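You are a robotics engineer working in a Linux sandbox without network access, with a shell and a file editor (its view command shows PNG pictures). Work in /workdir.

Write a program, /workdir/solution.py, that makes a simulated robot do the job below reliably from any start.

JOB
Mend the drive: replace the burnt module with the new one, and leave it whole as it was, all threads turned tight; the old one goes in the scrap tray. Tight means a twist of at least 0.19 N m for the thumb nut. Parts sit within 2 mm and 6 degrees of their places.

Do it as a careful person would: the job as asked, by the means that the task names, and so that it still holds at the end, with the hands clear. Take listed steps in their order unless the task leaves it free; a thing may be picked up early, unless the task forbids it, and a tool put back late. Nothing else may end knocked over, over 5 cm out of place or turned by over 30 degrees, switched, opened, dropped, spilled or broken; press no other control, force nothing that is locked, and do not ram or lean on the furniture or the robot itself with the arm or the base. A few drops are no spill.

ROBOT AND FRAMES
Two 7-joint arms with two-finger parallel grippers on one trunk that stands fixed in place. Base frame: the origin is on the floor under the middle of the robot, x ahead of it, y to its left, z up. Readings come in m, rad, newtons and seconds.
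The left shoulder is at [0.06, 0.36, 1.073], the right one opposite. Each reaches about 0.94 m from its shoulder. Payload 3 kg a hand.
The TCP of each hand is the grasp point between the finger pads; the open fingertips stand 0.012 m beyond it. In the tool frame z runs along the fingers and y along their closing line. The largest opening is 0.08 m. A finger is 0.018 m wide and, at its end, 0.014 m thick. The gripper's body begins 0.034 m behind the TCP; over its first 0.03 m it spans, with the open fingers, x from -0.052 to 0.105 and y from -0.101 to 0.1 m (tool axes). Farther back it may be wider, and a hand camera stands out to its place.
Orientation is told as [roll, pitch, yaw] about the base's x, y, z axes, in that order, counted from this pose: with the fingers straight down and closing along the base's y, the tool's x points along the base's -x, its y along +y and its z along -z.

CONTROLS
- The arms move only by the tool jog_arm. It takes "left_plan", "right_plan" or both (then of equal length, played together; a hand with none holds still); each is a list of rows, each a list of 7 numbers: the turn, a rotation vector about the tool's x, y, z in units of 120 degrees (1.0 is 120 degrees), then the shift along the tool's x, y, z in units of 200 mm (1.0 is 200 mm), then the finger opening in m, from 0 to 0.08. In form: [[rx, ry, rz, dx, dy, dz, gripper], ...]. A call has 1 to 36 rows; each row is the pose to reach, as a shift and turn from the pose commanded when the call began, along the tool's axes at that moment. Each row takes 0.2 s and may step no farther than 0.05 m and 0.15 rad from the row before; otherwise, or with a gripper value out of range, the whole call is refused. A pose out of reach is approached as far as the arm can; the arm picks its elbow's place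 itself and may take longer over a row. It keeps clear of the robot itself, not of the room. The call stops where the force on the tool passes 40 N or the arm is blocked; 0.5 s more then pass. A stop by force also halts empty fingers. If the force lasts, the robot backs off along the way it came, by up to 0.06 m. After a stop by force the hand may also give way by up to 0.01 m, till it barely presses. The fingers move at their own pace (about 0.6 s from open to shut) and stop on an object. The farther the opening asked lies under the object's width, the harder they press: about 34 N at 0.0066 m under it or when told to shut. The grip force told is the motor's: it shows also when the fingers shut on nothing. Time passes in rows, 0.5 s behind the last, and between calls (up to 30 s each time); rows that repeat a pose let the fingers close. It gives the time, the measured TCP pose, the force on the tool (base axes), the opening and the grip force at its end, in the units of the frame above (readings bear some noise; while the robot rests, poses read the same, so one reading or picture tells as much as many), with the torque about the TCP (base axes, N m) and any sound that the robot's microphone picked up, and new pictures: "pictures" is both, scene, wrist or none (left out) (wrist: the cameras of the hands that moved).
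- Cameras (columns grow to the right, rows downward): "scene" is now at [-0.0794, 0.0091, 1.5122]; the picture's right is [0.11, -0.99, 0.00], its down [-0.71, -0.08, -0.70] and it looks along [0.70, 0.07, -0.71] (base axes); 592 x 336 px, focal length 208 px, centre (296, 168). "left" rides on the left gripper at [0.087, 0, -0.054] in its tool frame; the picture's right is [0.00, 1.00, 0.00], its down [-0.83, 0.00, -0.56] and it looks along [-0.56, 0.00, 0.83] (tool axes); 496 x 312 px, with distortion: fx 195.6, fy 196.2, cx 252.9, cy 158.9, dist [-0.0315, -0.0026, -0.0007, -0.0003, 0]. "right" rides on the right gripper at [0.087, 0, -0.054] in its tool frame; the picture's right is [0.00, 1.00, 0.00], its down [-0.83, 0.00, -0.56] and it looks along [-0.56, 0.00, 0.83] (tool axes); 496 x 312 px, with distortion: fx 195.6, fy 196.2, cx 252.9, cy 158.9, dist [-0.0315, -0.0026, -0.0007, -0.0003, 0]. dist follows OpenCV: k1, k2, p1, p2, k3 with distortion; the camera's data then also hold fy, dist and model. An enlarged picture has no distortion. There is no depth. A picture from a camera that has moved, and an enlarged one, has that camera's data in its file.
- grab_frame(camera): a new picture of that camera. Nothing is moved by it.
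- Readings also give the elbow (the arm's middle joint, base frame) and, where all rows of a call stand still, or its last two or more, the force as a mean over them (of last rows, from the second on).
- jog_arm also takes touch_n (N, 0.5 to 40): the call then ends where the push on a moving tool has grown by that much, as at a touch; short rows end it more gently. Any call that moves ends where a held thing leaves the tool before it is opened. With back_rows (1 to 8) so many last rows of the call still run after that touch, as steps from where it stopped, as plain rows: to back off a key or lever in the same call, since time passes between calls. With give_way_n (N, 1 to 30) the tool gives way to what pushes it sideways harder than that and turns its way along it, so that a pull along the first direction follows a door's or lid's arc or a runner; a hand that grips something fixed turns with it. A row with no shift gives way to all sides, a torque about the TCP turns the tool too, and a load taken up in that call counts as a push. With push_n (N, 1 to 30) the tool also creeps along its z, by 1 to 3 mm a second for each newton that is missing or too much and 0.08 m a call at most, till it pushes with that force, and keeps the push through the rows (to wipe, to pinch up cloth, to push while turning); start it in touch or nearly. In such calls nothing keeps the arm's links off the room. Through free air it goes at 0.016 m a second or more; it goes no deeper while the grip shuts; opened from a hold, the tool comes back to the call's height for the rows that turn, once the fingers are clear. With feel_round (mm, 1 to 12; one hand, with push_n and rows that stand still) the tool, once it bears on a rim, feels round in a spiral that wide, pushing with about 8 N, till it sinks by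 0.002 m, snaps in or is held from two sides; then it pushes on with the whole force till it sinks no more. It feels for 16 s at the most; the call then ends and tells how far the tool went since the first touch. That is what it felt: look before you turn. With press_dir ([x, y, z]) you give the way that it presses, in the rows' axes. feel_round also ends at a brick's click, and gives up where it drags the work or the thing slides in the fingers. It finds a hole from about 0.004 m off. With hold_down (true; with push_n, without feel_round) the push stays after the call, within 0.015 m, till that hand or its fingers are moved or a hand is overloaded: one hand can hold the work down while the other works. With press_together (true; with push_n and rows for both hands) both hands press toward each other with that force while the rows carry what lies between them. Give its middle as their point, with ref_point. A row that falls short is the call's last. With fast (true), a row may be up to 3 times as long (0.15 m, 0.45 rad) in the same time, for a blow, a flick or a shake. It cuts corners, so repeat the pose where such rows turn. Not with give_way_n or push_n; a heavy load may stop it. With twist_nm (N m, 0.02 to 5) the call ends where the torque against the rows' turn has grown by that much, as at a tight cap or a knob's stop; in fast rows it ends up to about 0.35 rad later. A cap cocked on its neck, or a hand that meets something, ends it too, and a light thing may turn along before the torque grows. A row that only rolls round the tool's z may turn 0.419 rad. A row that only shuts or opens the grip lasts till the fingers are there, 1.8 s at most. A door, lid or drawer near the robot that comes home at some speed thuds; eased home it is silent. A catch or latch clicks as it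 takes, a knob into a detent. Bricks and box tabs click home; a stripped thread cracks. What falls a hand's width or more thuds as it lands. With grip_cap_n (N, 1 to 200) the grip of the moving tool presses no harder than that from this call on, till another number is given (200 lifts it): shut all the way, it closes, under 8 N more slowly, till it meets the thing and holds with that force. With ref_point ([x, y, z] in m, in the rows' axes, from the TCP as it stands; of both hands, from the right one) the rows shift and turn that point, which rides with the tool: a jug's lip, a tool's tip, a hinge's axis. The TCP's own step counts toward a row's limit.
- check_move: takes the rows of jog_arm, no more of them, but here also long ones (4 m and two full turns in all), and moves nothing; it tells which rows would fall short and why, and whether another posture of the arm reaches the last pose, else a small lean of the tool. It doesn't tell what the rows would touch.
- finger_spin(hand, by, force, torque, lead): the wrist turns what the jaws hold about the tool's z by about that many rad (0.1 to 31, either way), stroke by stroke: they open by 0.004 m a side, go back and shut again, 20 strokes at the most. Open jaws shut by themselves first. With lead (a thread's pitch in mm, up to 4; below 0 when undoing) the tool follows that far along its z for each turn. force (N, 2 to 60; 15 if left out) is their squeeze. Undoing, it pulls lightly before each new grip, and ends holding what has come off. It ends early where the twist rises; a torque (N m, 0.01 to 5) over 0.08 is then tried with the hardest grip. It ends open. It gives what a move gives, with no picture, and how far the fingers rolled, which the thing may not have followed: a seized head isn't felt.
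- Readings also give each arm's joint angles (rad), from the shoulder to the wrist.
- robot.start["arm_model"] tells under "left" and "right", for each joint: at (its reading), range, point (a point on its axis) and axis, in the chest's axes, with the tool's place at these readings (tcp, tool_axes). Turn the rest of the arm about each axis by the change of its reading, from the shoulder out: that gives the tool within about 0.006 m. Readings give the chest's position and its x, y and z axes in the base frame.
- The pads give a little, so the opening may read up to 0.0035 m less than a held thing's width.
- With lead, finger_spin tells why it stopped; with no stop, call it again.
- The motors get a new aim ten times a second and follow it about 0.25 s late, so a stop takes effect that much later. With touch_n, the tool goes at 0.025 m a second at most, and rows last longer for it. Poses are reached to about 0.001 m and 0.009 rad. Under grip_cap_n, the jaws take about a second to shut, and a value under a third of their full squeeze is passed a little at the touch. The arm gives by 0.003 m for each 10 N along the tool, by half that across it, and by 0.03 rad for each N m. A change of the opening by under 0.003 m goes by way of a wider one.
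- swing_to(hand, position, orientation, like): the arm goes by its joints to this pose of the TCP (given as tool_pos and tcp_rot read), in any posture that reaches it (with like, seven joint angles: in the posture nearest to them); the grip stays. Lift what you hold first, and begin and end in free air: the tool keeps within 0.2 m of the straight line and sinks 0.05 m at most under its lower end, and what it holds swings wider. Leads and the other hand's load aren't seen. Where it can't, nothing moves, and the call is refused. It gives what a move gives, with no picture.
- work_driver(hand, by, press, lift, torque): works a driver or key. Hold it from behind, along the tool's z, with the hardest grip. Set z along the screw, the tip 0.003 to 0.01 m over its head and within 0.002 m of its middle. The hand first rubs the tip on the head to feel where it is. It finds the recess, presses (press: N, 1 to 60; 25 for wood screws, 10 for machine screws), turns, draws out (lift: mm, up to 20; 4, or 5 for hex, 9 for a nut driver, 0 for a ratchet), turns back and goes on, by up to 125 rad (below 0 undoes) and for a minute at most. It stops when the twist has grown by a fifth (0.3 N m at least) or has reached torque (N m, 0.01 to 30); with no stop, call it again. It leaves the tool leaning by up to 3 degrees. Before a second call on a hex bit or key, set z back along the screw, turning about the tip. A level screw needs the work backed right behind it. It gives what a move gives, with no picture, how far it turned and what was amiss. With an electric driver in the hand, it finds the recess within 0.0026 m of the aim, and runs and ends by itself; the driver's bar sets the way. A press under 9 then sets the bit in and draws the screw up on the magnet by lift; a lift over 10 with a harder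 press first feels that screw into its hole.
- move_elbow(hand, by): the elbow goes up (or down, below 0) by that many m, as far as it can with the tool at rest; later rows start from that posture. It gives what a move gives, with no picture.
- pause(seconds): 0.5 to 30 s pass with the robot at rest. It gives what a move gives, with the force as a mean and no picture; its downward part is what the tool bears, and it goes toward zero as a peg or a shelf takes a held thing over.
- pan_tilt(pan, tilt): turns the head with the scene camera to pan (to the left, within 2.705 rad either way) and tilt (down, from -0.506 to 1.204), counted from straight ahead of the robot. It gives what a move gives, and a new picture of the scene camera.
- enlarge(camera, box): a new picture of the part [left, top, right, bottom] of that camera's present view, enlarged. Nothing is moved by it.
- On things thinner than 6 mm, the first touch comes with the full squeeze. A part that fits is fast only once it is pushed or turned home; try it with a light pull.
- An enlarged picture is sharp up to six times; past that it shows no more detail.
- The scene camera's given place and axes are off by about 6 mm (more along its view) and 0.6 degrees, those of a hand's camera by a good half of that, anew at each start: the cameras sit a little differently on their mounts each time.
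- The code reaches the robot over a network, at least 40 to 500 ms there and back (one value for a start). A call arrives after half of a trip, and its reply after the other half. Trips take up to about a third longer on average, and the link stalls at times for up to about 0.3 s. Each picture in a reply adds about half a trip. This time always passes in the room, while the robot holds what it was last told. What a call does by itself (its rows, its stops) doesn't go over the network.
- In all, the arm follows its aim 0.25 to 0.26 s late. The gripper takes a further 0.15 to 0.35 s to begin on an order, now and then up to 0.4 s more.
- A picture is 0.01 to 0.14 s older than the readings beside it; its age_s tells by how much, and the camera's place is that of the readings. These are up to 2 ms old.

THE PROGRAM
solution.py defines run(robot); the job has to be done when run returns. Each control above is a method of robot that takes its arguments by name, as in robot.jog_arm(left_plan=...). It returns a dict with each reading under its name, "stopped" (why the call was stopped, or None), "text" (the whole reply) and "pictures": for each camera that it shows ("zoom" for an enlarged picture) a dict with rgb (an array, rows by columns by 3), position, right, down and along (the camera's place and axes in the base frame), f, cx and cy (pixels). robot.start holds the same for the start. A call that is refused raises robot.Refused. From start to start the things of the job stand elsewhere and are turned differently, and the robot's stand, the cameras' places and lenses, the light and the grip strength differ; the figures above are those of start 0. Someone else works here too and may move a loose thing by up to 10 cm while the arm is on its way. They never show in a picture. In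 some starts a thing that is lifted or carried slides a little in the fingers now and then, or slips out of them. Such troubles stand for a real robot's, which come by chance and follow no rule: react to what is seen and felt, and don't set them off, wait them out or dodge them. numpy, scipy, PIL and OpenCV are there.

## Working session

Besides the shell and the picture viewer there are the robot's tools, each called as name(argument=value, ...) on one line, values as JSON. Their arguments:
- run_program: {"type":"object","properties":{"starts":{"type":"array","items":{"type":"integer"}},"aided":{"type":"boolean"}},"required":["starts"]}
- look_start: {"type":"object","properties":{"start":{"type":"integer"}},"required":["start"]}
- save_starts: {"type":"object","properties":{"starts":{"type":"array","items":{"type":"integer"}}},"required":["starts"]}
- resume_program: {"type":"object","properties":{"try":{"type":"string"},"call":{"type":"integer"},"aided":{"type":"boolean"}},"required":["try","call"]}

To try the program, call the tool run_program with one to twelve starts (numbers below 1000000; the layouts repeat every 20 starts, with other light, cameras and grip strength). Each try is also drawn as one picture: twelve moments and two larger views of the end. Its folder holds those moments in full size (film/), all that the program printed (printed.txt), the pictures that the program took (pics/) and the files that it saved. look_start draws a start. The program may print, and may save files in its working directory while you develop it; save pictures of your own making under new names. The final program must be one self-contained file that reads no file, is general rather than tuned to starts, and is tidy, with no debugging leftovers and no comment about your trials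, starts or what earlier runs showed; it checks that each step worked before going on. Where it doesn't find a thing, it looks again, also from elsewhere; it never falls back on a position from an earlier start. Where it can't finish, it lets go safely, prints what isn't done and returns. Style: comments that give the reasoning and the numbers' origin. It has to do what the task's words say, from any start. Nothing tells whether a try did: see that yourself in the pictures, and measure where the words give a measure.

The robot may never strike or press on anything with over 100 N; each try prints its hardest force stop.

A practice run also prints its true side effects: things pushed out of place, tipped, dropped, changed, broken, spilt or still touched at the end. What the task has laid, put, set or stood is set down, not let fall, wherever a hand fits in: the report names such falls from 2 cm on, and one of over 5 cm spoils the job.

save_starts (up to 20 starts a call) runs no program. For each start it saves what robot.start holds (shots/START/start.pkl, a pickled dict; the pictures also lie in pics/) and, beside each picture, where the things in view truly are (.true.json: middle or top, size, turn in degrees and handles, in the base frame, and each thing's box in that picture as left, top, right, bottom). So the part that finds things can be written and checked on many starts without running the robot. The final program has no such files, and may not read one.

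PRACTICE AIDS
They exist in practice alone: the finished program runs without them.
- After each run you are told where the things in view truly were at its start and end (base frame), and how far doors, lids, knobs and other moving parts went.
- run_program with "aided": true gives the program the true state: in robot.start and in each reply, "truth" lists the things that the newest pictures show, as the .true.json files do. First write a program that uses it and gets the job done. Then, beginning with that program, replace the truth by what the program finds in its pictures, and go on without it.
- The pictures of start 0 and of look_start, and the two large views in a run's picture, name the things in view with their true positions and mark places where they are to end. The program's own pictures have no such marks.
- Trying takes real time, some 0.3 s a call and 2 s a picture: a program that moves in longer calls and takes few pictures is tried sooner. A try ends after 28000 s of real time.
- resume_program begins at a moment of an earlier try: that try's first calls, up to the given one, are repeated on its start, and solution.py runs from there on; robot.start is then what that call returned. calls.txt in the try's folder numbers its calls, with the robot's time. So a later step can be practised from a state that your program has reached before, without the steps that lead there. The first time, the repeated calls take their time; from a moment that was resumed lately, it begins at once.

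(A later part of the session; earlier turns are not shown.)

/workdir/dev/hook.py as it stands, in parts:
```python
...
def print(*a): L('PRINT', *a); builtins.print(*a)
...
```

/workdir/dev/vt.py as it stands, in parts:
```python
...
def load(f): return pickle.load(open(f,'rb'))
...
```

```bash
cd /workdir; cat src/e_bench.py; cat dev/hook.py; cat dev/x_end.py; cat lg.sh tw.sh
```

```text
# ---------------------------------------------------------------- the things and the bench

class Thing:
    """Something of the job. Its pose is kept relative to its carrier: the drive, the tray, the hand or none."""

    def __init__(self, name, shape, size, colours, symmetry=2):
        self.name, self.shape, self.size = name, shape, np.array(size) * MM
        self.colours = self.top_colours = colours
        self.symmetry = symmetry  # how often it looks the same in a full turn; 0 if it is round
        self.carrier, self.local, self.lost = None, None, False

    @property
    def pose(self):
        return self.local if self.carrier is None else self.carrier.pose @ self.local

    @property
    def middle(self):
        return carry(self.pose, UP * self.size[2] / 2)

    def put(self, pose, carrier=None):
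        self.carrier, self.lost = carrier, False
        self.local = pose if carrier is None else inv(carrier.pose) @ pose

    def lose(self):
        self.put(self.pose)
        self.lost = True

    def filling(self, step):
        """Points all through its box, in its own frame."""
        xs, ys, zs = (np.linspace(-side / 2, side / 2, 2 + int(side / step)) for side in self.size)
        return grid(xs, ys, zs + self.size[2] / 2)

    @lru_cache(maxsize=1000)
    def laid(self, heading, angle):
        """Its pose when tipped by angle about a level axis of its own (in degrees), resting on the origin."""
        tipped = turn(np.array([np.cos(heading * DEG), np.sin(heading * DEG), 0]) * angle * DEG) @ frame(-UP * self.size[2] / 2)
        return raised(tipped, -self.shape.lowest(tipped))


class Part(Thing):
    """A thing that the hand takes. seat is its place in the drive, grips are tool poses in its own frame.

    The pads hold it by its core: length and width, and lower and upper end, in mm.
    """

    def __init__(self, name, shape, size, colours, seat, grips, core, symmetry=2):
        super().__init__(name, shape, size, colours, symmetry)
        self.seat, self.grips, self.core = seat, grips, np.array(core) * MM
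        self.width, self.is_scrap = self.core[0], False  # scrap may lie upside down

    def loose_grips(self):
        """Grips for it however it lies: (tool pose in its frame, width between the pads, area held in m2)."""
        pad = grid(spread(8 * MM, 2 * MM), [0], np.arange(-5, 12, 2) * MM)
        dx, dy, low, high = self.core
        holds = []  # a frame between two faces with y across them, the faces' size, and their distance
        for quarter in np.arange(0, 4, 1 if self.symmetry else 0.25):
            face, width = ((dy, dx) if quarter % 2 else (dx, dy)) if self.symmetry else (dx / 2, dx)
            holds.append((standing(UP * (low + high) / 2, quarter * np.pi / 2), (face, high - low), width))
        for side in (-1, 1):  # by top and foot, for one that stands on its side next to something
            holds.append((frame(UP * self.size[2] / 2) @ turn((side * np.pi / 2, 0, 0)),
                          (dx, dy) if self.symmetry else (dx / 2, dx / 2), self.size[2]))
        for middle, face, width in holds:
            half, slope = np.array(face) / 2, np.arcsin((self.pose @ middle)[2, 1])
            if abs(slope) > 20 * DEG:
                continue
            for lean in np.array([-55, -50, -40, -25, -10, 0, 10, 20, 30, 35]) * DEG:
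                axes = (inv(self.pose @ middle) @ tool((0, 0, 0), yaw_of(self.pose @ middle), lean, slope))[:3, :3]
                for bite in grid(spread(half[0] + 4 * MM, 4 * MM), [0], spread(half[1] + 4 * MM, 2 * MM)):
                    grip = frame(bite, axes) @ frame((0, 0, -8 * MM))
                    area = np.all(np.abs(carry(grip, pad)[:, ::2]) < half, 1).sum() * (2 * MM) ** 2
                    if area > 45 * MM ** 2:
                        yield middle @ grip, width, area

    def rest(self, grip):
        """How it is best set down from a grip: (cost, its pose as it touches z = 0, its pose once it has settled).

        The hand leans by some 80 degrees in all before it meets the bench, and a part tips the last 10 by
        itself. So it gets a quarter turn nearer to upright each time. Each quarter that is left costs 1.
        """
        if abs(grip[2, 1]) > 0.7:  # held by top and foot, it can only go onto a side again
            ways = [(line, 1) for line in range(0, 360, 90 if self.symmetry else 15)]
        else:  # tipped about the closing line
            ways = [(round(yaw_of(grip) / DEG) + 90, quarters) for quarters in (0, 1, -1, 2)]
        options = []
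        for line, quarters in ways:
            settled = self.laid(line, 90 * quarters)
            left = 0 if quarters == 2 and self.is_scrap else abs(quarters)
            left += 3 * (np.abs(settled[2, :3]) @ self.size > 0.06)  # a layer can't stand on its lug
            for short in (0, -5, 5, -10, 10):
                touching = self.laid(line, 90 * quarters + short)
                pose = touching @ grip
                scrape = max(0, 1.2 * MM - (hand_cloud(self.width) @ pose[2, :3]).min() - pose[2, 3])
                sags = max(0, 119 * DEG - tilt_of(pose))  # beyond 60 degrees the wrist comes near the bench
                options.append((left + abs(short) / 50 + 2000 * scrape + 20 * sags, touching, settled))
        return min(options, key=lambda option: option[0])


def module(name, colours, sides=()):
    # The studs are in the way of an upright hand. So it takes the module's near end, the fingertips
    # 14 mm from the middle and 7 mm over the foot (the socket is 4 high), and leans away from the studs.
    grips = [backed(tool((0, 0, 6.8 * MM), yaw, 17 * DEG), 14.2 * MM, 0) @ frame((0, 0, -12 * MM))
             for yaw in (np.pi / 2, -np.pi / 2)]
    part = Part(name, module_shape(), (40, 32, 14), colours, frame(UP * BOARD_TOP * MM), grips, (40, 32, 0, 12.4))
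    part.colours = colours + sides
    return part


def layer(name, shape, height, colours, foot, grip_height):
    grips = [tool((0, 0, grip_height * MM), yaw) for yaw in (0, np.pi)]
    return Part(name, shape, (88, 50, height), colours, frame(UP * foot * MM), grips, (50, 50, 0, height))


def thumb_nut(name, side):
    # The fingertips stay 4 mm over the foot, clear of the guard. The rim grips as eight flats; on a tight
    # nut a corner points along the drive.
    grips = [tool((0, 0, 16 * MM), flat * np.pi / 4) for flat in range(8)]
    seat = standing(np.array([STUD_X * side, 0, 83]) * MM, np.pi / 8)
    return Part(name, nut_shape(), (26, 26, 15), ("pale", "dark"), seat, grips, (24.5, 24.5, 5.4, 15), symmetry=0)


class Bench:
    """The bench from above, in cells of 2 mm: where there is free mat, and how high things stand."""

    CELL = 2 * MM
    CORNER = np.array([0.1, -0.6])
    SIZE = (560, 700)

    def __init__(self):
        xs, ys = (corner + np.arange(count) * self.CELL for corner, count in zip(self.CORNER, self.SIZE))
        self.places = np.dstack([*np.meshgrid(xs, ys), np.full(self.SIZE[::-1], BENCH)])
        self.mat = self.top = np.zeros(self.SIZE[::-1], bool)
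        self.strangers = np.zeros(self.SIZE[::-1], np.float32)

    def cells(self, points):
        return (points[..., :2] - self.CORNER) / self.CELL

    def at(self, chart, points):
        column, row = np.moveaxis(np.clip(self.cells(points) + 0.5, 0, np.array(self.SIZE) - 1).astype(int), -1, 0)
        return chart[row, column]

    def chart(self, view, image, height=0.0):
        """The image laid on a level plane at that height over the bench."""
        return sample(image, view.project(self.places + UP * height))

    def distance(self, region):
        """For each cell of the region, the way to the nearest cell outside it."""
        return cv2.distanceTransform(np.uint8(region), cv2.DIST_L2, 5) * self.CELL

    def see_mat(self, views):
        """The mat is the largest green patch, and the bench top is the rectangle round it."""
        green = np.any([self.chart(view, view.coloured("green")) > 0.7 for view in views], 0)
        count, labels, stats, _ = cv2.connectedComponentsWithStats(
            cv2.morphologyEx(np.uint8(green), cv2.MORPH_OPEN, np.ones((3, 3))))
        if count < 2 or stats[1:, cv2.CC_STAT_AREA].max() * self.CELL ** 2 < 0.03:
            return False
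        self.mat = labels == 1 + stats[1:, cv2.CC_STAT_AREA].argmax()
        self.corners = cv2.boxPoints(cv2.minAreaRect(cv2.findNonZero(np.uint8(self.mat))))
        self.top = hull_mask(self.SIZE, [self.corners]) > 0
        return True

    def see_strangers(self, views, bodies):
        """Whatever covers the mat and is none of the bodies gets a height that is on the safe side.

        Such things (leaflets that lean back, a reel stand) are at most 0.27 m high and rise
        by less than 2 in 1 from 0.04 m at their foot.
        """
        behind, in_sight = np.zeros((2, *self.mat.shape), bool)  # behind a body in some view; plain in some view
        for view in views:
            rays = [hull - view.eye for shape, pose in bodies for hull in shape.hulls(pose)]
            shadows = [self.cells(view.eye + ray * (BENCH - view.eye[2]) / ray[:, 2:]) for ray in rays]
            shadow = cv2.dilate(hull_mask(self.SIZE, shadows), np.ones((9, 9))) > 0
            behind |= shadow
            in_sight |= ~shadow & (self.chart(view, cv2.erode(view.unhidden(), np.ones((25, 25)))) > 0.5)
        covered = np.uint8(self.top & ~self.mat & (in_sight | ~behind))
        covered = cv2.morphologyEx(covered, cv2.MORPH_OPEN, np.ones((11, 11))) > 0
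        self.strangers = np.minimum(0.04 + 2 * self.distance(covered | ~self.top), 0.27) * covered

    def relief(self, bodies, margin):
        """The height of everything, each thing widened by margin."""
        chart = np.full(self.SIZE[::-1], BENCH, np.float32)
        for hull in sorted((hull for shape, pose in bodies for hull in shape.hulls(pose)), key=lambda h: h[:, 2].max()):
            cv2.fillConvexPoly(chart, cv2.convexHull(np.int32(np.round(self.cells(hull)))), float(hull[:, 2].max()))
        return cv2.dilate(np.maximum(chart, BENCH + self.strangers), np.ones((2 * round(margin / self.CELL) + 1,) * 2))

    def headroom(self, relief, points):
        return (points[:, 2] - self.at(relief, points)).min()




# ================================================================ DEV HOOK
import builtins, time as _time, pickle as _pickle, traceback as _tb
_log = open('log.txt', 'w'); _S = dict(t=0.0, n=0, truth={}, depth=0, pic=0); _cases = open('cases.pkl', 'wb')
def L(*a): builtins.print('%6.1f #%d' % (_S['t'], _S['n']), '  ' * _S['depth'] + ' '.join(str(x) for x in a), file=_log, flush=True)
def print(*a): L('PRINT', *a); builtins.print(*a)
def _p(pose): return '(%.1f %.1f %.1f y%.1f t%.1f)' % (*(pose[:3, 3] * 1e3), yaw_of(pose) / DEG, tilt_of(pose) / DEG)
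_NAMES = {'drive': 'motor drive', 'heat sink': 'drive heat sink', 'fan': 'drive fan', 'first nut': 'thumb nut', 'second nut': 'thumb nut'}
def _truth(thing, pose):
    T = _S['truth'].get(_NAMES.get(thing.name, thing.name))
    mid = carry(pose, UP * (0.047 if thing.name == 'drive' else thing.size[2] / 2))
    return mid, (min(T, key=lambda t: length(mid - t['centre'])) if T else None)
def _err(thing, pose):
    mid, t = _truth(thing, pose)
    if not t: return ''
    return 'ERR %s y%.1f tilt %s' % (np.round((mid - t['centre']) * 1e3, 1), wrap(yaw_of(pose) - t['yaw'] * DEG, 2 * np.pi / (thing.symmetry or 8)) / DEG, t['tilt'])
class _Robot:
    def __init__(s, robot): s._r = robot; s.start = robot.start; s.Refused = robot.Refused
    def __getattr__(s, name):
        def call(**kw):
            r = getattr(s._r, name)(**kw); _S['n'] += 1; _S['t'] = r.get('time_s', _S['t']); _S['last'] = r
            if r.get('truth') and r.get('pictures'):
                T = r['truth']; T = T['things'] if isinstance(T, dict) else T; _S['truth'] = {}
                for t in T:
                    if 'centre' in t: _S['truth'].setdefault(t['name'], []).append(t)
            if name == 'jog_arm' and 'left_plan' in kw:
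                q = kw['left_plan']; snd = [l for l in r['text'].split('\n') if 'sound' in l or 'hear' in l]
                L('jog n%d' % len(q), 'rz%.2f' % (q[-1][2] * 120 * DEG), 'd', np.round(np.array(q[-1][3:6]) * 200, 1), 'g%.1f' % (q[-1][6] * 1e3), {k: np.round(v, 4).tolist() for k, v in kw.items() if k != 'left_plan'} or '',
                  '->', np.round(np.array(r['left_tool_pos']) * 1e3, 1), 'j7 %.2f' % r['left_joint angles'][6], 'gap %.1f' % (r['left_finger_gap'] * 1e3), 'F', r['left_ft_force'], 'Tz', r['left_torque'][2], ('STOP ' + r['stopped'][:70]) if r['stopped'] else '', snd or '')
            return r
        return call
def _draw(views, bodies, name):
    ims = []
    for view in views:
        k = 1.5 if len(views) == 1 else 1
        im = cv2.resize(np.uint8(np.clip(view.rgb * 255, 0, 255))[:, :, ::-1], None, fx=k, fy=k, interpolation=cv2.INTER_CUBIC)
        P, T, _ = view.edges(bodies)
        if len(P) > 2:
            o, f = view.nearest_edges(P, view.normals(P, T), 0.3 * MM)
            for (u, v), w in zip((view.project(P) + 0.5) * k - 0.5, f):
                cv2.circle(im, (int(u * 16), int(v * 16)), 12, (0, 255, 0) if w > 0.4 else (255, 0, 255), -1, cv2.LINE_AA, 4)
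        ims.append(cv2.resize(im, ims[0].shape[1::-1]) if ims else im)
    cv2.imwrite(name + '.jpg', np.hstack(ims), [cv2.IMWRITE_JPEG_QUALITY, 88])
def _wrap(cls, name):
    f = getattr(cls, name)
    def g(self, *a, **k):
        L('>', name, *[x.name for x in a if isinstance(x, Thing)]); _S['depth'] += 1; t = _time.process_time()
        try: r = f(self, *a, **k)
        except Trouble as e:
            if not getattr(e, 'told', 0): L('!! TROUBLE', e)
            e.told = 1; raise
        finally: _S['depth'] -= 1
        if name in ('spot', 'nut_height', 'straddle', 'confirm'): L('<', name, r, *[_p(x.pose) + ' ' + _err(x, x.pose) for x in a if isinstance(x, Thing)])
        if name == 'loose_grip':
            P = a[0].pose @ r[0]; L('< loose', _p(P), 'lean %.0f' % (np.arcsin(-P[2, 0]) / DEG), 'w %.1f' % (r[1] * 1e3), 'rest %.2f' % a[0].rest(r[0])[0], 'cpu %.1f' % (_time.process_time() - t))
        if name == 'inspect_load':
            d = min((inv(g) @ inv(self.held.local) for g in self.held.grips), key=lambda d: length(rotvec_of(d)))
            L('< held', r, self.held.name, 'tool off grip', np.round(d[:3, 3] * 1e3, 1), np.round(rotvec_of(d) / DEG, 1), _err(self.held, self.held.pose))
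        if name in ('screw_on', 'start_nut'): L('< turns', round(self.turns[a[0]], 3))
        if name == 'calibrate': L('< mount', np.round(self.mount[:3, 3] * 1e3, 1), np.round(rotvec_of(self.mount) / DEG, 2), _p(self.drive.pose), _err(self.drive, self.drive.pose))
        if name in ('get_bearings', 'set_aside', 'unscrew', 'scrap', 'fit', 'screw_on'):
            _pickle.dump(_state(self), open('state_%d.pkl' % _S['n'], 'wb'))
        return r
    setattr(cls, name, g)
def _things(job): return [job.drive, job.tray, job.plate, *job.parts]
def _poses(job):
    things = _things(job); who = lambda c: None if c is None else 'hand' if c is job.hand else things.index(c)
    return [(who(t.carrier), t.local, t.lost) for t in things]
def _state(job):
    return dict(mount=job.mount, balance=job.balance, offsets=job.offsets, grasped=job.grasped, opening=job.hand.opening, lens={k: v for k, v in job.lens.items()},
                things=_poses(job), mat=job.bench.mat, top=job.bench.top, strangers=job.bench.strangers, dragged=job.dragged, turns=list(job.turns.values()))
def _restore(robot, path):
    s = _pickle.load(open(path, 'rb')); robot.start = dict(robot.start); robot.start['pictures'] = {'left': s['lens']}
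    job = Job(robot); job.hand.read(robot.start)
    job.mount, job.balance, job.offsets, job.grasped, job.hand.opening = (s[k] for k in ('mount', 'balance', 'offsets', 'grasped', 'opening'))
    mean = np.mean(job.offsets, 0); job.offset = frame(mean[:3, 3], Rotation.from_matrix(mean[:3, :3]).as_matrix())
    job.bench.mat, job.bench.top, job.bench.strangers = s['mat'], s['top'], s['strangers']; job.dragged = s.get('dragged', np.zeros(3)); job.turns = dict(zip(job.nuts, s.get('turns', (0, 0))))
    for t, (c, local, lost) in zip(_things(job), s['things']):
        t.carrier, t.local, t.lost = None if c is None else job.hand if c == 'hand' else _things(job)[c], local, lost
    return job
for _n in ('survey calibrate get_bearings spot nut_height inspect_load seek confirm pick take loose_grip lift release set_down park scrap fit line_up check_seated '
           'slide_drive straddle unscrew start_nut screw_on tighten wring recover set_aside finish withdraw travel').split(): _wrap(Job, _n)
_vinit = View.__init__
def _vi(self, picture, *a, **k):
    _vinit(self, picture, *a, **k); self.meta = {k: v for k, v in picture.items() if k != 'rgb'}; self.call = _S['n']
View.__init__ = _vi
_match = Scene.match
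def _m(self, views, thing, *a, **k):
    t = _time.process_time(); fit = _match(self, views, thing, *a, **k); _S['pic'] += 1
    name = 'm%03d_%d_%s' % (_S['pic'], _S['n'], thing.name.replace(' ', '_'))
    L('match', name, '%.2f n%d e%.1f' % (fit.share, min(fit.count, 9999), max(evidence(fit), -9)), _p(fit.pose), _err(thing, fit.pose), 'cpu %.1f' % (_time.process_time() - t))
    if fit.share > 0.25 or len(views) > 1: _draw(views, placed([(m.shape, frame() if m is thing else m.local) for m in self.group(thing)], fit.pose), name)
    _pickle.dump(dict(name=name, views=[(v.call, v.meta, v.mount, len(v.hand), v.hand[0][1] if v.hand else None, v.hand[0][0].solids if v.hand else None) for v in views], balance=self.balance,
                      hand=self.hand.pose, things=_poses(self), thing=_things(self).index(thing), a=[np.float32(x) if np.ndim(x) else x for x in a], k=k, fit=tuple(fit), truth=_truth(thing, fit.pose)[1]), _cases); _cases.flush()
    return fit
Scene.match = _m
_run = run
def run(robot):
    try: _run(_Robot(robot))
    except Exception: L(_tb.format_exc()); builtins.print('CRASH', _tb.format_exc()[-600:])


_ANG = {}
def _nt(job, nut):
    T = _S['last'].get('truth') or []; T = T['things'] if isinstance(T, dict) else T
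    T = [t for t in T if t['name'] == 'thumb nut' and 'centre' in t]
    t = min(T, key=lambda t: length(nut.middle - t['centre'])) if T else None
    return '%d@%d' % (round(t['centre'][2] * 1e3) - 830, t['yaw']) if t else '-'
def _yaws(job, tag):
    job.look_at(job.drive)
    L('SWEEP yaws', tag, [(t['centre'], t['yaw'], t['tilt']) for t in _S['truth'].get('thumb nut', [])], 'drive', [(t['centre'], t['yaw']) for t in _S['truth'].get('motor drive', [])])
def _turn(job, nut, step, most, tag, stop=0.55, pics=False):
    P = 4.5 * MM
    job.straddle(nut, WRIST_MIDDLE + np.sign(step) * WRIST_PLAY); out = []; done = 0; end = False
    while not end:
        job.find_flats(WRIST_MIDDLE); job.hand.grip(0.0); job.hand.advance(P); gap = job.hand.gap; tw = 0
        while abs(job.hand.wrist - step - WRIST_MIDDLE) < WRIST_PLAY + 0.15 or (job.hand.wrist - WRIST_MIDDLE) * step > 0:
            a = step if tw < 0.15 or step < 0 else step / 2.5
            job.hand.roll(a, 0.0, PITCH); r = _S['last']; done += abs(a); _ANG[nut.name] = _ANG.get(nut.name, 0) + a; tw = job.hand.twist
            before = _nt(job, nut)
            if pics: job.robot.grab_frame(camera='left')
            out.append('%.3f:%.2f/%.0f/%.1f/%s' % (_ANG[nut.name] / 2 / np.pi, tw, r['left_ft_force'][2], job.hand.gap * 1e3, before + ('=' + _nt(job, nut) if pics else '')))
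            if done > most or (step > 0 and (tw > stop or job.hand.gap > gap + 0.0008)): end = True; break
        job.hand.advance(-P); nut.put(standing(nut.pose[:3, 3], yaw_of(job.hand.pose)), job.drive)
        if not end: job.hand.roll(-np.sign(step) * STROKE, NUT_OPEN); out.append('|')
    L('SWEEP', tag, nut.name, ' '.join(out))
    job.hand.grip(NUT_OPEN); job.go(raised(job.hand.pose, 0.04), step=0.01, opening=0.06); _yaws(job, tag)
def _down(job, nut, turns):
    job.attempt(job.start_nut, nut); done = STROKE; log = []
    while done < turns * 2 * np.pi - 0.05:
        view = job.look_at(job.drive); job.find_drive(view); job.nut_height(nut, view); log.append(_nt(job, nut))
        target = tool(carry(nut.pose, nut.grips[0][:3, 3]), yaw_of(job.hand.pose))
        if apart(job.hand.pose, target)[0] > 0.8 * MM: job.go(target)
        job.hand.grip(NUT_HOLD); a = min(STROKE, turns * 2 * np.pi - done); y0 = yaw_of(job.hand.pose)
        job.hand.roll(a, NUT_HOLD, PITCH); a += wrap(y0 - yaw_of(job.hand.pose) - a); done += a
        nut.put(standing(nut.pose[:3, 3], yaw_of(job.hand.pose)), job.drive)
        job.hand.roll(-STROKE if done < turns * 2 * np.pi - 0.05 else 0, NUT_OPEN)
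    _ANG[nut.name] = done; L('SWEEP down', nut.name, round(done / 2 / np.pi, 3), log)
    job.go(raised(job.hand.pose, 0.03), step=0.01)
def _press(job, thing, force=34):
    top = carry(thing.pose, UP * thing.size[2]); yaw = yaw_of(job.hand.pose)
    if thing is job.new: target = thing.pose @ min(thing.grips, key=lambda g: abs(wrap(yaw_of(thing.pose @ g) - yaw))); target = frame(top + (target[:3, 3] - carry(target, (0, 0, 0.012))) - 0.008 * np.array([np.cos(yaw_of(target)), np.sin(yaw_of(target)), 0]), target[:3, :3])
    else: target = tool(top + UP * 0.012, yaw)
    if thing is job.new:
        job.travel(backed(target, 0.03, 0.03), 0.0); job.go(backed(target, 0.002, 0.01), step=0.01)
    else: job.travel(raised(target, 0.02), 0.0)
    job.touch(raised(target, -0.004), 4, step=2 * MM); out = []
    for k in range(14):
        job.hand.advance(1.5 * MM); r = _S['last']; out.append('%.1f/%.0f' % (job.hand.pose[2, 3] * 1e3, r['left_ft_force'][2]))
        if 'sound' in r['text'] or 'click' in r['text']: out.append(r['text'][-200:])
        if r['left_ft_force'][2] > force: break
    L('SWEEP press', thing.name, ' '.join(out))
    job.hand.advance(-1.5 * MM * (k + 1)); job.go(raised(job.hand.pose, 0.012), step=0.004)
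    if thing is job.new: job.go(backed(job.hand.pose, 0.03, 0.03), step=0.01)
    else: job.go(raised(job.hand.pose, 0.03), step=0.01)

def _all(job, tag):
    job.look_at(job.drive)
    L('SWEEP all', tag, [(k[:9], t['centre'], t['yaw'], t['tilt']) for k, v in _S['truth'].items() for t in v if 'tray' not in k and 'plate' not in k])

_whole = _run; _jinit = Job.__init__
def _ji(self, robot): _jinit(self, robot); _S['job'] = self
Job.__init__ = _ji
def _run(robot):
    _whole(robot); job = _S['job']; nut = job.nuts[int(job.drive.pose[0, 3] * 1e3) % 2]
    _turn(job, nut, -0.04, 0.5, 'undo')
#!/bin/bash
# lg.sh RUN FROM TO : compact log between two call numbers
awk -v a=${2:-0} -v b=${3:-99999} '{n=substr($2,2)+0; if(n>=a && n<=b) print}' runs/$1/log.txt | grep -v -e "> travel" -e "> spot" -e "> inspect" -e "> nut_h" -e "> release" -e "< spot True" | sed -E 's/ +/ /g; s/ cpu [0-9.]+//; s/STOP stopped in row ([0-9]+) \(left hand\): the force on the tool chan/TOUCH\1/; s/\[ /[/g; s/ \]/]/g; s/^ //' | cut -c1-190
#!/bin/bash
# tw.sh RUNPREFIX : troubles, turns and twists
for r in runs/$1*; do echo "== $r"; awk '/TROUBLE|< turns|SWEEP|PRINT/ {print substr($0,1,420)} /> wring/ {w=1; printf "  wring:"} w && /jog/ { if ($0 ~ /rz0.(12|05)/) {match($0,/Tz [-0-9.]+/); t=substr($0,RSTART+3,RLENGTH-3); match($0,/gap [0-9.]+/); printf " %s", t; g=substr($0,RSTART,RLENGTH)} else {w=0; print " " g} }' $r/log.txt | sed -E 's/ +/ /g'; done
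```

```bash
cd /workdir; ls runs | tail -8; ./tw.sh 036 | cut -c1-400; grep -n "jog" runs/036_start11/log.txt | awk '{for(i=1;i<=NF;i++) if($i=="j7") print $2, $4,$5, $(i+1)}' | sed -n '1,400p' | tr '\n' ';' | cut -c1-6000
```

```text
035_start1
035_start2
035_start4
035_start7
036_start0
036_start11
036_start15
036_start9
== runs/036_start0
 519.6 #278 < turns 0.75
 604.4 #324 < turns 5.96
 636.5 #342 < turns 0.751
 712.9 #381 < turns 5.447
 wring: 0.15 0.17 0.2 0.23 0.35 0.42 0.31 0.42 0.43 gap 23.5
 wring: 0.14 0.16 0.14 0.24 0.22 0.22 0.22 0.22 0.26 0.29 0.35 0.36 0.31 0.4 0.39 0.47 gap 23.8
 786.4 #445 PRINT The drive is mended, both nuts are tight and the burnt module lies in the scrap tray.
 816.8 #471 SWEEP undo second nut -0.006:-0.17/7/23.3/0@91 -0.013:-0.37/6/23.3/0@92 -0.019:-0.50/8/23.3/0@93 -0.025:-0.41/6/23.9/0@95 -0.032:-0.42/6/23.9/0@97 -0.038:-0.46/5/24.0/0@99 -0.045:-0.38/5/24.0/0@101 -0.051:-0.34/5/24.0/0@103 -0.057:-0.38/6/24.0/0@106 -0.064:-0.34/7/24.0/0@108 -0.070:-0.24/8/24.0/0@110 -0.076:-0.32/8/23.5/0@112 -0.083:-0.25/6/23.8/0@115
 819.9 #474 SWEEP yaws undo [([0.811, 0.125, 0.83], 115.0, 0), ([0.757, 0.077, 0.83], 52.0, 0)] drive [([0.784, 0.101, 0.787], -138.0)]
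== runs/036_start11
 424.9 #220 !! TROUBLE the fan slipped out of the fingers
 424.9 #220 PRINT Trying again, as the fan slipped out of the fingers.
 614.6 #318 < turns 0.751
 693.0 #358 < turns 5.96
 732.0 #384 < turns 0.751
 808.2 #422 < turns 5.961
 wring: 0.05 0.04 0.04 0.02 0.12 0.18 0.23 0.23 0.29 0.28 0.24 0.39 0.44 0.36 0.37 0.56 gap 23.6
 839.5 #448 !! TROUBLE the arm was stopped: the pose is out of reach
 839.5 #448 PRINT Trying again, as the arm was stopped: the pose is out of reach.
 843.4 #451 !! TROUBLE the arm was stopped: the pose is out of reach
 843.4 #451 PRINT Trying again, as the arm was stopped: the pose is out of reach.
 847.2 #454 !! TROUBLE the arm was stopped: the pose is out of reach
 847.2 #454 PRINT Trying again, as the arm was stopped: the pose is out of reach.
 851.3 #457 !! TROUBLE the arm was stopped: the pose is out of reach
 851.3 #457 PRINT Trying again, as the arm was stopped: the pose is out of reach.
 855.2 #460 !! TROUBLE the arm was stopped: the pose is out of reach
 855.2 #460 PRINT Trying again, as the arm was stopped: the pose is out of reach.
 859.4 #463 !! TROUBLE the arm was stopped: the pose is out of reach
 859.4 #463 PRINT Trying again, as the arm was stopped: the pose is out of reach.
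 863.5 #466 !! TROUBLE the arm was stopped: the pose is out of reach
 863.5 #466 PRINT Trying again, as the arm was stopped: the pose is out of reach.
 867.8 #469 !! TROUBLE the arm was stopped: the pose is out of reach
 867.8 #469 PRINT Stopped, as the arm was stopped: the pose is out of reach. Not done: tighten the first nut; slide the drive back; check the drive
 909.3 #498 SWEEP undo second nut -0.006:-0.27/7/23.6/0@-56 -0.013:-0.32/9/23.6/0@-55 -0.019:-0.40/8/23.6/0@-54 -0.025:-0.40/8/23.6/0@-51 -0.032:-0.25/7/23.6/0@-49 -0.038:-0.32/8/23.6/0@-47 -0.045:-0.18/7/23.6/0@-45 -0.051:-0.24/7/23.6/0@-42 -0.057:-0.14/7/23.6/0@-40 -0.064:-0.27/8/23.6/0@-38 -0.070:-0.23/8/23.6/0@-35 -0.076:-0.17/8/23.6/0@-33 -0.083:-0.21/8/23.6/0@-31
 912.1 #501 SWEEP yaws undo [([0.629, 0.086, 0.83], -30.0, 0), ([0.562, 0.061, 0.83], -175.0, 0)] drive [([0.595, 0.073, 0.787], -160.0)]
== runs/036_start15
 604.3 #281 < turns 0.75
 710.1 #330 < turns 5.646
 766.7 #358 < turns 0.75
 849.0 #393 < turns 5.637
 wring: 0.07 0.07 0.08 0.05 0.08 0.14 0.11 0.09 0.11 0.18 0.16 0.11 0.1 0.13 0.14 0.2 0.21 0.17 0.23 0.25 0.29 0.6 gap 23.7
 891.2 #424 !! TROUBLE the arm was stopped: the pose is out of reach
 891.2 #424 PRINT Trying again, as the arm was stopped: the pose is out of reach.
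 899.7 #429 !! TROUBLE the arm was stopped: the pose is out of reach
 899.7 #429 PRINT Trying again, as the arm was stopped: the pose is out of reach.
 909.7 #434 !! TROUBLE the arm was stopped: the pose is out of reach
 909.7 #434 PRINT Trying again, as the arm was stopped: the pose is out of reach.
 916.1 #437 !! TROUBLE the arm was stopped: the pose is out of reach
 916.1 #437 PRINT Trying again, as the arm was stopped: the pose is out of reach.
 921.0 #440 !! TROUBLE the arm was stopped: the pose is out of reach
 921.0 #440 PRINT Trying again, as the arm was stopped: the pose is out of reach.
 926.0 #443 !! TROUBLE the arm was stopped: the pose is out of reach
 926.0 #443 PRINT Trying again, as the arm was stopped: the pose is out of reach.
 930.9 #446 !! TROUBLE the arm was stopped: the pose is out of reach
 930.9 #446 PRINT Trying again, as the arm was stopped: the pose is out of reach.
 935.4 #449 !! TROUBLE the arm was stopped: the pose is out of reach
 935.4 #449 PRINT Stopped, as the arm was stopped: the pose is out of reach. Not done: tighten the first nut; slide the drive back; check the drive
 988.5 #480 SWEEP undo second nut -0.006:-0.09/8/23.4/0@125 -0.013:-0.16/6/23.7/0@127 -0.019:-0.13/10/23.7/0@128 -0.025:-0.12/10/23.7/0@131 -0.032:-0.16/8/23.7/0@133 -0.038:-0.13/7/23.7/0@135 -0.045:-0.13/7/23.7/0@137 -0.051:-0.20/7/23.7/0@139 -0.057:-0.05/9/23.7/0@141 -0.064:-0.15/10/23.7/0@144 -0.070:-0.17/7/23.7/0@146 -0.076:-0.03/9/23.7/0@148 -0.083:-0.02/9/23.7/0@150
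 991.9 #483 SWEEP yaws undo [([0.608, 0.027, 0.83], 151.0, 0), ([0.547, -0.012, 0.83], -131.0, 0)] drive [([0.577, 0.008, 0.787], -147.0)]
== runs/036_start9
 312.9 #131 !! TROUBLE the heat sink slipped out of the fingers
 312.9 #131 PRINT Trying again, as the heat sink slipped out of the fingers.
 442.7 #184 !! TROUBLE the new module slipped out of the fingers
 442.7 #184 PRINT Trying again, as the new module slipped out of the fingers.
 663.5 #320 < turns 0.751
 745.2 #364 < turns 5.936
 782.2 #388 < turns 0.75
 851.5 #423 < turns 5.96
 wring: 0.02 0.04 0.02 0.05 0.06 0.13 0.14 0.28 0.32 0.24 0.26 0.43 0.33 0.36 0.41 0.41 0.54 gap 23.5
 wring: 0.09 0.15 0.21 0.23 0.13 0.19 0.13 0.31 0.37 0.41 0.41 0.39 0.37 0.3 0.42 0.55 gap 23.5
 911.8 #480 PRINT The drive is mended, both nuts are tight and the burnt module lies in the scrap tray.
 942.9 #506 SWEEP undo second nut -0.006:-0.14/9/23.3/0@76 -0.013:-0.26/8/23.3/0@77 -0.019:-0.51/10/23.8/0@77 -0.025:-0.46/9/24.0/0@77 -0.032:-0.42/8/23.9/0@78 -0.038:-0.38/6/24.4/0@78 -0.045:-0.41/5/24.6/0@78 -0.051:-0.39/5/24.7/0@79 -0.057:-0.33/6/24.7/0@79 -0.064:-0.25/5/24.7/0@79 -0.070:-0.25/5/24.9/0@79 -0.076:-0.30/5/24.9/0@80 -0.083:-0.16/5/24.9/0@80
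 946.2 #509 SWEEP yaws undo [([0.728, 0.101, 0.83], 80.0, 0), ([0.665, 0.067, 0.83], 180.0, 0)] drive [([0.696, 0.084, 0.787], -151.0)]
4.3 jog n8 -0.60;7.0 jog n8 -0.19;31.7 jog n7 0.36;35.7 jog n16 -1.16;39.8 jog n16 -2.68;46.0 jog n5 -3.09;48.8 jog n1 -3.04;49.6 jog n1 -3.05;51.0 jog n4 -3.03;51.8 jog n1 -3.03;52.8 jog n1 -3.02;56.0 jog n13 1.21;60.3 jog n13 -3.02;63.9 jog n13 1.21;67.5 jog n13 -3.02;71.3 jog n13 1.22;74.8 jog n13 -3.04;78.4 jog n13 1.21;82.0 jog n13 -3.02;85.6 jog n13 1.22;89.2 jog n13 -3.02;92.8 jog n13 1.22;96.4 jog n13 -3.03;100.0 jog n13 1.22;103.5 jog n13 -3.02;107.0 jog n13 1.22;110.6 jog n13 -3.03;114.0 jog n13 1.21;115.8 jog n6 1.21;117.0 jog n1 1.21;118.4 jog n4 1.21;121.2 jog n8 1.40;124.4 jog n11 1.40;126.1 jog n1 1.40;127.6 jog n4 1.40;133.2 jog n25 -1.46;135.8 jog n10 -2.47;138.6 jog n1 -2.46;139.4 jog n1 -2.45;140.8 jog n4 -2.45;141.6 jog n1 -2.44;142.4 jog n1 -2.44;143.2 jog n1 -2.45;144.5 jog n1 -2.45;147.9 jog n13 1.78;151.5 jog n13 -2.44;155.1 jog n13 1.80;159.4 jog n13 -2.43;163.1 jog n13 1.80;166.5 jog n13 -2.43;169.9 jog n13 1.81;173.5 jog n13 -2.43;177.1 jog n13 1.81;181.2 jog n13 -2.43;184.8 jog n13 1.82;188.6 jog n13 -2.43;192.3 jog n13 1.81;196.3 jog n13 -2.42;200.0 jog n13 1.82;204.0 jog n13 -2.43;207.6 jog n13 1.82;211.2 jog n13 -2.42;214.9 jog n13 1.81;216.3 jog n6 1.81;217.1 jog n1 1.81;220.5 jog n13 -2.43;223.9 jog n13 1.81;225.7 jog n6 1.82;226.9 jog n1 1.82;228.2 jog n3 1.82;231.0 jog n8 1.04;234.6 jog n12 1.03;236.1 jog n1 1.03;237.5 jog n4 1.03;239.3 jog n6 0.80;242.0 jog n2 0.80;242.8 jog n1 0.80;243.6 jog n1 0.81;244.4 jog n1 0.81;245.8 jog n4 0.80;246.6 jog n1 0.80;247.4 jog n1 0.81;248.3 jog n1 0.80;250.1 jog n1 0.80;252.3 jog n8 0.80;255.7 jog n10 0.22;257.8 jog n4 0.18;260.3 jog n9 0.19;261.5 jog n1 0.18;263.0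 jog n4 0.19;265.5 jog n9 0.81;268.0 jog n2 0.80;268.8 jog n1 0.81;269.6 jog n1 0.81;271.3 jog n5 0.80;272.1 jog n1 0.81;273.8 jog n1 0.81;276.6 jog n11 0.81;280.0 jog n10 0.54;283.9 jog n12 0.54;285.1 jog n1 0.53;286.5 jog n4 0.54;288.5 jog n7 0.81;290.8 jog n3 0.81;291.8 jog n1 0.81;292.6 jog n1 0.81;294.4 jog n6 0.81;295.3 jog n1 0.80;296.1 jog n1 0.82;297.8 jog n1 0.81;301.6 jog n16 0.81;305.0 jog n10 0.56;308.6 jog n12 0.56;310.1 jog n1 0.56;311.6 jog n4 0.56;315.2 jog n15 -0.63;317.9 jog n5 -0.94;319.1 jog n3 -0.89;319.9 jog n1 -0.89;320.7 jog n1 -0.89;322.1 jog n4 -0.88;322.9 jog n1 -0.88;323.8 jog n1 -0.89;324.6 jog n1 -0.88;325.8 jog n1 -0.88;327.2 jog n4 -0.88;328.8 jog n5 -0.98;333.5 jog n18 -1.01;335.3 jog n2 -1.02;337.6 jog n9 -1.01;338.9 jog n1 -1.01;340.3 jog n4 -1.01;341.8 jog n4 -0.81;347.2 jog n22 1.58;349.1 jog n4 1.96;350.1 jog n2 1.92;351.0 jog n1 1.90;351.8 jog n1 1.90;353.2 jog n4 1.79;354.1 jog n1 1.80;354.9 jog n1 1.80;355.7 jog n1 1.80;357.4 jog n1 1.81;358.8 jog n4 1.81;363.9 jog n20 -0.56;365.8 jog n4 -0.50;367.7 jog n1 -0.48;368.5 jog n1 -0.49;370.4 jog n6 -0.48;371.6 jog n3 -0.48;373.2 jog n1 -0.48;374.6 jog n4 -0.51;376.4 jog n6 -0.43;381.2 jog n15 0.74;382.8 jog n2 0.74;383.7 jog n1 0.74;384.6 jog n1 0.74;386.4 jog n6 0.74;388.1 jog n1 0.74;389.5 jog n4 0.74;393.0 jog n11 0.99;395.5 jog n2 0.99;396.3 jog n1 0.99;398.3 jog n7 1.00;401.7 jog n14 1.05;402.9 jog n3 1.05;405.0 jog n1 1.05;406.4 jog n4 1.02;407.8 jog n4 0.98;411.2 jog n7 0.78;412.9 jog n2 0.79;413.9 jog n2 0.78;414.7 jog n1 0.80;416.3 jog n5 0.81;417.1 jog n1 0.80;418.0 jog n1 0.80;418.8 jog n1 0.80;420.5 jog n1 0.80;421.9 jog n4 0.79;424.9 jog n11 0.91;426.1 jog n1 0.91;427.5 jog n4 0.89;430.5 jog n12 -0.40;456.1 jog n18 1.41;460.8 jog n20 -0.42;465.6 jog n20 -2.35;500.0 jog n18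 -0.62;501.0 jog n2 -0.61;502.6 jog n5 -0.61;504.5 jog n1 -0.61;505.9 jog n4 -0.62;509.5 jog n11 0.02;513.5 jog n12 0.04;514.7 jog n1 0.03;516.1 jog n4 0.02;519.7 jog n15 1.37;521.2 jog n2 1.39;522.2 jog n1 1.39;524.0 jog n6 1.39;524.8 jog n1 1.38;525.6 jog n1 1.39;526.5 jog n1 1.39;528.3 jog n1 1.39;529.8 jog n4 1.38;533.2 jog n11 0.98;535.8 jog n2 0.97;536.6 jog n1 0.98;538.7 jog n7 0.99;540.9 jog n8 1.01;542.5 jog n4 1.00;543.7 jog n1 0.99;545.1 jog n4 0.99;546.6 jog n2 0.95;550.2 jog n8 0.33;551.8 jog n2 0.34;552.8 jog n2 0.33;553.6 jog n1 0.33;555.0 jog n4 0.34;555.8 jog n1 0.33;557.6 jog n1 0.33;559.0 jog n4 0.33;562.4 jog n10 0.96;565.0 jog n2 0.98;565.9 jog n1 0.97;566.7 jog n1 0.97;568.8 jog n7 0.97;570.2 jog n4 0.99;571.2 jog n2 0.98;572.9 jog n1 0.98;574.3 jog n4 0.96;575.3 jog n2 0.95;578.5 jog n5 0.90;580.3 jog n2 0.90;581.4 jog n2 0.92;583.0 jog n5 0.93;583.8 jog n1 0.94;584.6 jog n1 0.94;585.5 jog n1 0.93;586.7 jog n1 0.93;587.5 jog n1 0.93;588.9 jog n4 0.91;592.5 jog n13 1.64;595.2 jog n2 1.65;596.1 jog n1 1.64;598.5 jog n1 1.64;600.9 jog n1 1.65;601.7 jog n1 1.64;604.1 jog n1 1.64;606.5 jog n7 1.65;610.5 jog n16 -2.62;614.6 jog n13 1.62;616.8 jog n1 1.61;618.0 jog n1 1.61;621.0 jog n12 -2.62;624.7 jog n11 0.90;626.8 jog n1 0.90;628.0 jog n1 0.90;631.0 jog n12 -3.36;634.2 jog n11 0.20;636.8 jog n1 0.19;641.7 jog n12 -3.64;644.7 jog n11 0.28;647.0 jog n1 0.27;648.3 jog n1 0.27;651.1 jog n12 -3.65;654.3 jog n11 0.28;656.5 jog n1 0.27;657.7 jog n1 0.27;661.3 jog n12 -3.64;665.1 jog n11 0.28;667.4 jog n1 0.28;668.5 jog n1 0.28;671.3 jog n12 -3.64;674.5 jog n11 0.29;676.8 jog n1 0.28;678.0 jog n1 0.28;680.8 jog n12 -3.65;684.0 jog n11 0.29;686.5 jog n1 0.28;687.7 jog n1 0.28;690.0 jog n8 -2.93;693.0 jog n9 0.21;697.0 jog n9 0.03;698.9 jog n2 0.04;699.8 jog n1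 0.04;700.7 jog n1 0.03;701.5 jog n1 0.03;703.1 jog n5 0.04;704.0 jog n1 0.02;705.2 jog n1 0.03;706.4 jog n1 0.03;707.8 jog n4 0.03;713.0 jog n20 2.06;715.8 jog n2 2.07;716.7 jog n1 2.06;717.6 jog n1 2.04;720.4 jog n1 2.02;721.2 jog n1 2.02;722.0 jog n1 2.00;724.2 jog n7 1.97;728.1 jog n16 -2.55;732.0 jog n13 1.87;734.2 jog n1 1.85;735.4 jog n1 1.85;738.5 jog n12 -2.55;742.1 jog n11 1.15;744.6 jog n1 1.15;747.6 jog n12 -3.31;751.3 jog n11 0.45;753.7 jog n1 0.44;757.4 jog n12 -3.64;760.6 jog n11 0.28;762.8 jog n1 0.28;764.0 jog n1 0.28;767.0 jog n12 -3.65;770.2 jog n11 0.28;772.6 jog n1 0.27;776.1 jog n12 -3.64;779.5 jog n11 0.27;782.7 jog n1 0.26;783.9 jog n1 0.26;786.7 jog n12 -3.64;790.0 jog n11 0.26;792.2 jog n1 0.26;793.
```

```bash
cd /workdir; ls runs/036_start11 | grep -v '^m[0-9]' | head -30; head -c 1500 runs/036_start11/calls.txt; python - <<'E'
import pickle
s=pickle.load(open('shots/11/start.pkl','rb'))
import pprint
pprint.pprint(s['arm_model']['left'])
print(s['left_joint angles'], s['left_tool_pos'], s['left_elbow'])
E
```

```text
calls.txt
cases.pkl
film
film.png
log.txt
pics
printed.txt
solution.py
state_106.pkl
state_12.pkl
state_121.pkl
state_137.pkl
state_160.pkl
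state_186.pkl
state_207.pkl
state_265.pkl
state_288.pkl
state_358.pkl
state_422.pkl
state_45.pkl
state_87.pkl
1 2.0 s jog_arm
2 4.3 s jog_arm
3 4.6 s grab_frame
4 4.7 s grab_frame
5 7.0 s jog_arm
6 7.1 s grab_frame
7 31.7 s jog_arm
8 31.9 s enlarge
9 35.7 s jog_arm
10 35.9 s enlarge
11 39.8 s jog_arm
12 39.9 s enlarge
13 46.0 s jog_arm
14 46.2 s enlarge
15 48.8 s jog_arm
16 49.6 s jog_arm
17 51.0 s jog_arm
18 51.8 s jog_arm
19 52.8 s jog_arm
20 56.0 s jog_arm
21 60.3 s jog_arm
22 63.9 s jog_arm
23 67.5 s jog_arm
24 71.3 s jog_arm
25 74.8 s jog_arm
26 78.4 s jog_arm
27 82.0 s jog_arm
28 85.6 s jog_arm
29 89.2 s jog_arm
30 92.8 s jog_arm
31 96.4 s jog_arm
32 100.0 s jog_arm
33 103.5 s jog_arm
34 107.0 s jog_arm
35 110.6 s jog_arm
36 114.0 s jog_arm
37 115.8 s jog_arm
38 117.0 s jog_arm
39 118.4 s jog_arm
40 118.5 s enlarge
41 121.2 s jog_arm
42 121.3 s enlarge
43 124.4 s jog_arm
44 126.1 s jog_arm
45 127.6 s jog_arm
46 133.2 s jog_arm
47 135.8 s jog_arm
48 135.9 s enlarge
49 138.6 s jog_arm
50 139.4 s jog_arm
51 140.8 s jog_arm
52 141.6 s jog_arm
53 142.4 s jog_arm
54 143.2 s jog_arm
55 144.5 s jog_arm
56 147.9 s jog_arm
57 151.5 s jog_arm
58 155.1 s jog_arm
59 159.4 s jog_arm
60 163.1 s jog_arm
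61 166.5 s jog_arm
62 169.9 s jog_arm
63 173.5 s jog_arm
64 177.1 s jog_arm
65 181.2 s jog_arm
66 184.8 s jog_arm
67 188.6 s jog_arm
68 192.3 s jog_arm
69 196.3 s jog_arm
70 200.0 s jog_arm
71 204.0 s jog_arm
72 207.6 s jog_arm
73 211.2 s jog_arm
74 214.9 s jog_arm
75 216.3 s jog_arm
76 217.1 s jog_arm
77 220.5 s jog_arm
78 223.9 s jog_arm
79 225.7 s jog_arm
80 226.9 s jog_arm
81 228.2 s jog_ar{'at': [0.07941, -0.4194, 0.11816, 2.39389, 0.05236, 1.16483, 0.16668],
 'axis': [[0.0, 0.0, -1.0],
          [0.0794, 0.9968, 0.0],
          [0.4059, -0.0323, -0.9133],
          [0.1862, 0.9813, 0.048],
          [-0.906, 0.1526, 0.3948],
          [0.1661, 0.9861, 0.0],
          [-0.0001, 0.0, 1.0]],
 'point': [[0.06, 0.36, 0.0],
           [0.06, 0.36, 0.0],
           [-0.0683, 0.3702, 0.2886],
           [0.0055, 0.3546, 0.322],
           [0.3848, 0.2863, 0.2461],
           [0.3848, 0.2863, 0.2461],
           [0.4716, 0.2717, 0.1391]],
 'range': [[-2.86234, 2.86234],
           [-1.72788, 1.72788],
           [-2.86234, 2.86234],
           [0.10472, 3.03687],
           [-2.86234, 2.86234],
           [-0.57596, 3.12414],
           [-3.64774, 2.07694]],
 'slides': [False, False, False, False, False, False, False],
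 'tcp': [0.4716, 0.2717, 0.0391],
 'tool_axes': [[-1.0, 0.0002, -0.0001],
               [0.0002, 1.0, 0.0],
               [0.0001, 0.0, -1.0]]}
[0.08, -0.419, 0.119, 2.395, 0.052, 1.164, 0.166] [0.4717, 0.2715, 1.1123] [0.0047, 0.3581, 1.3954]
```

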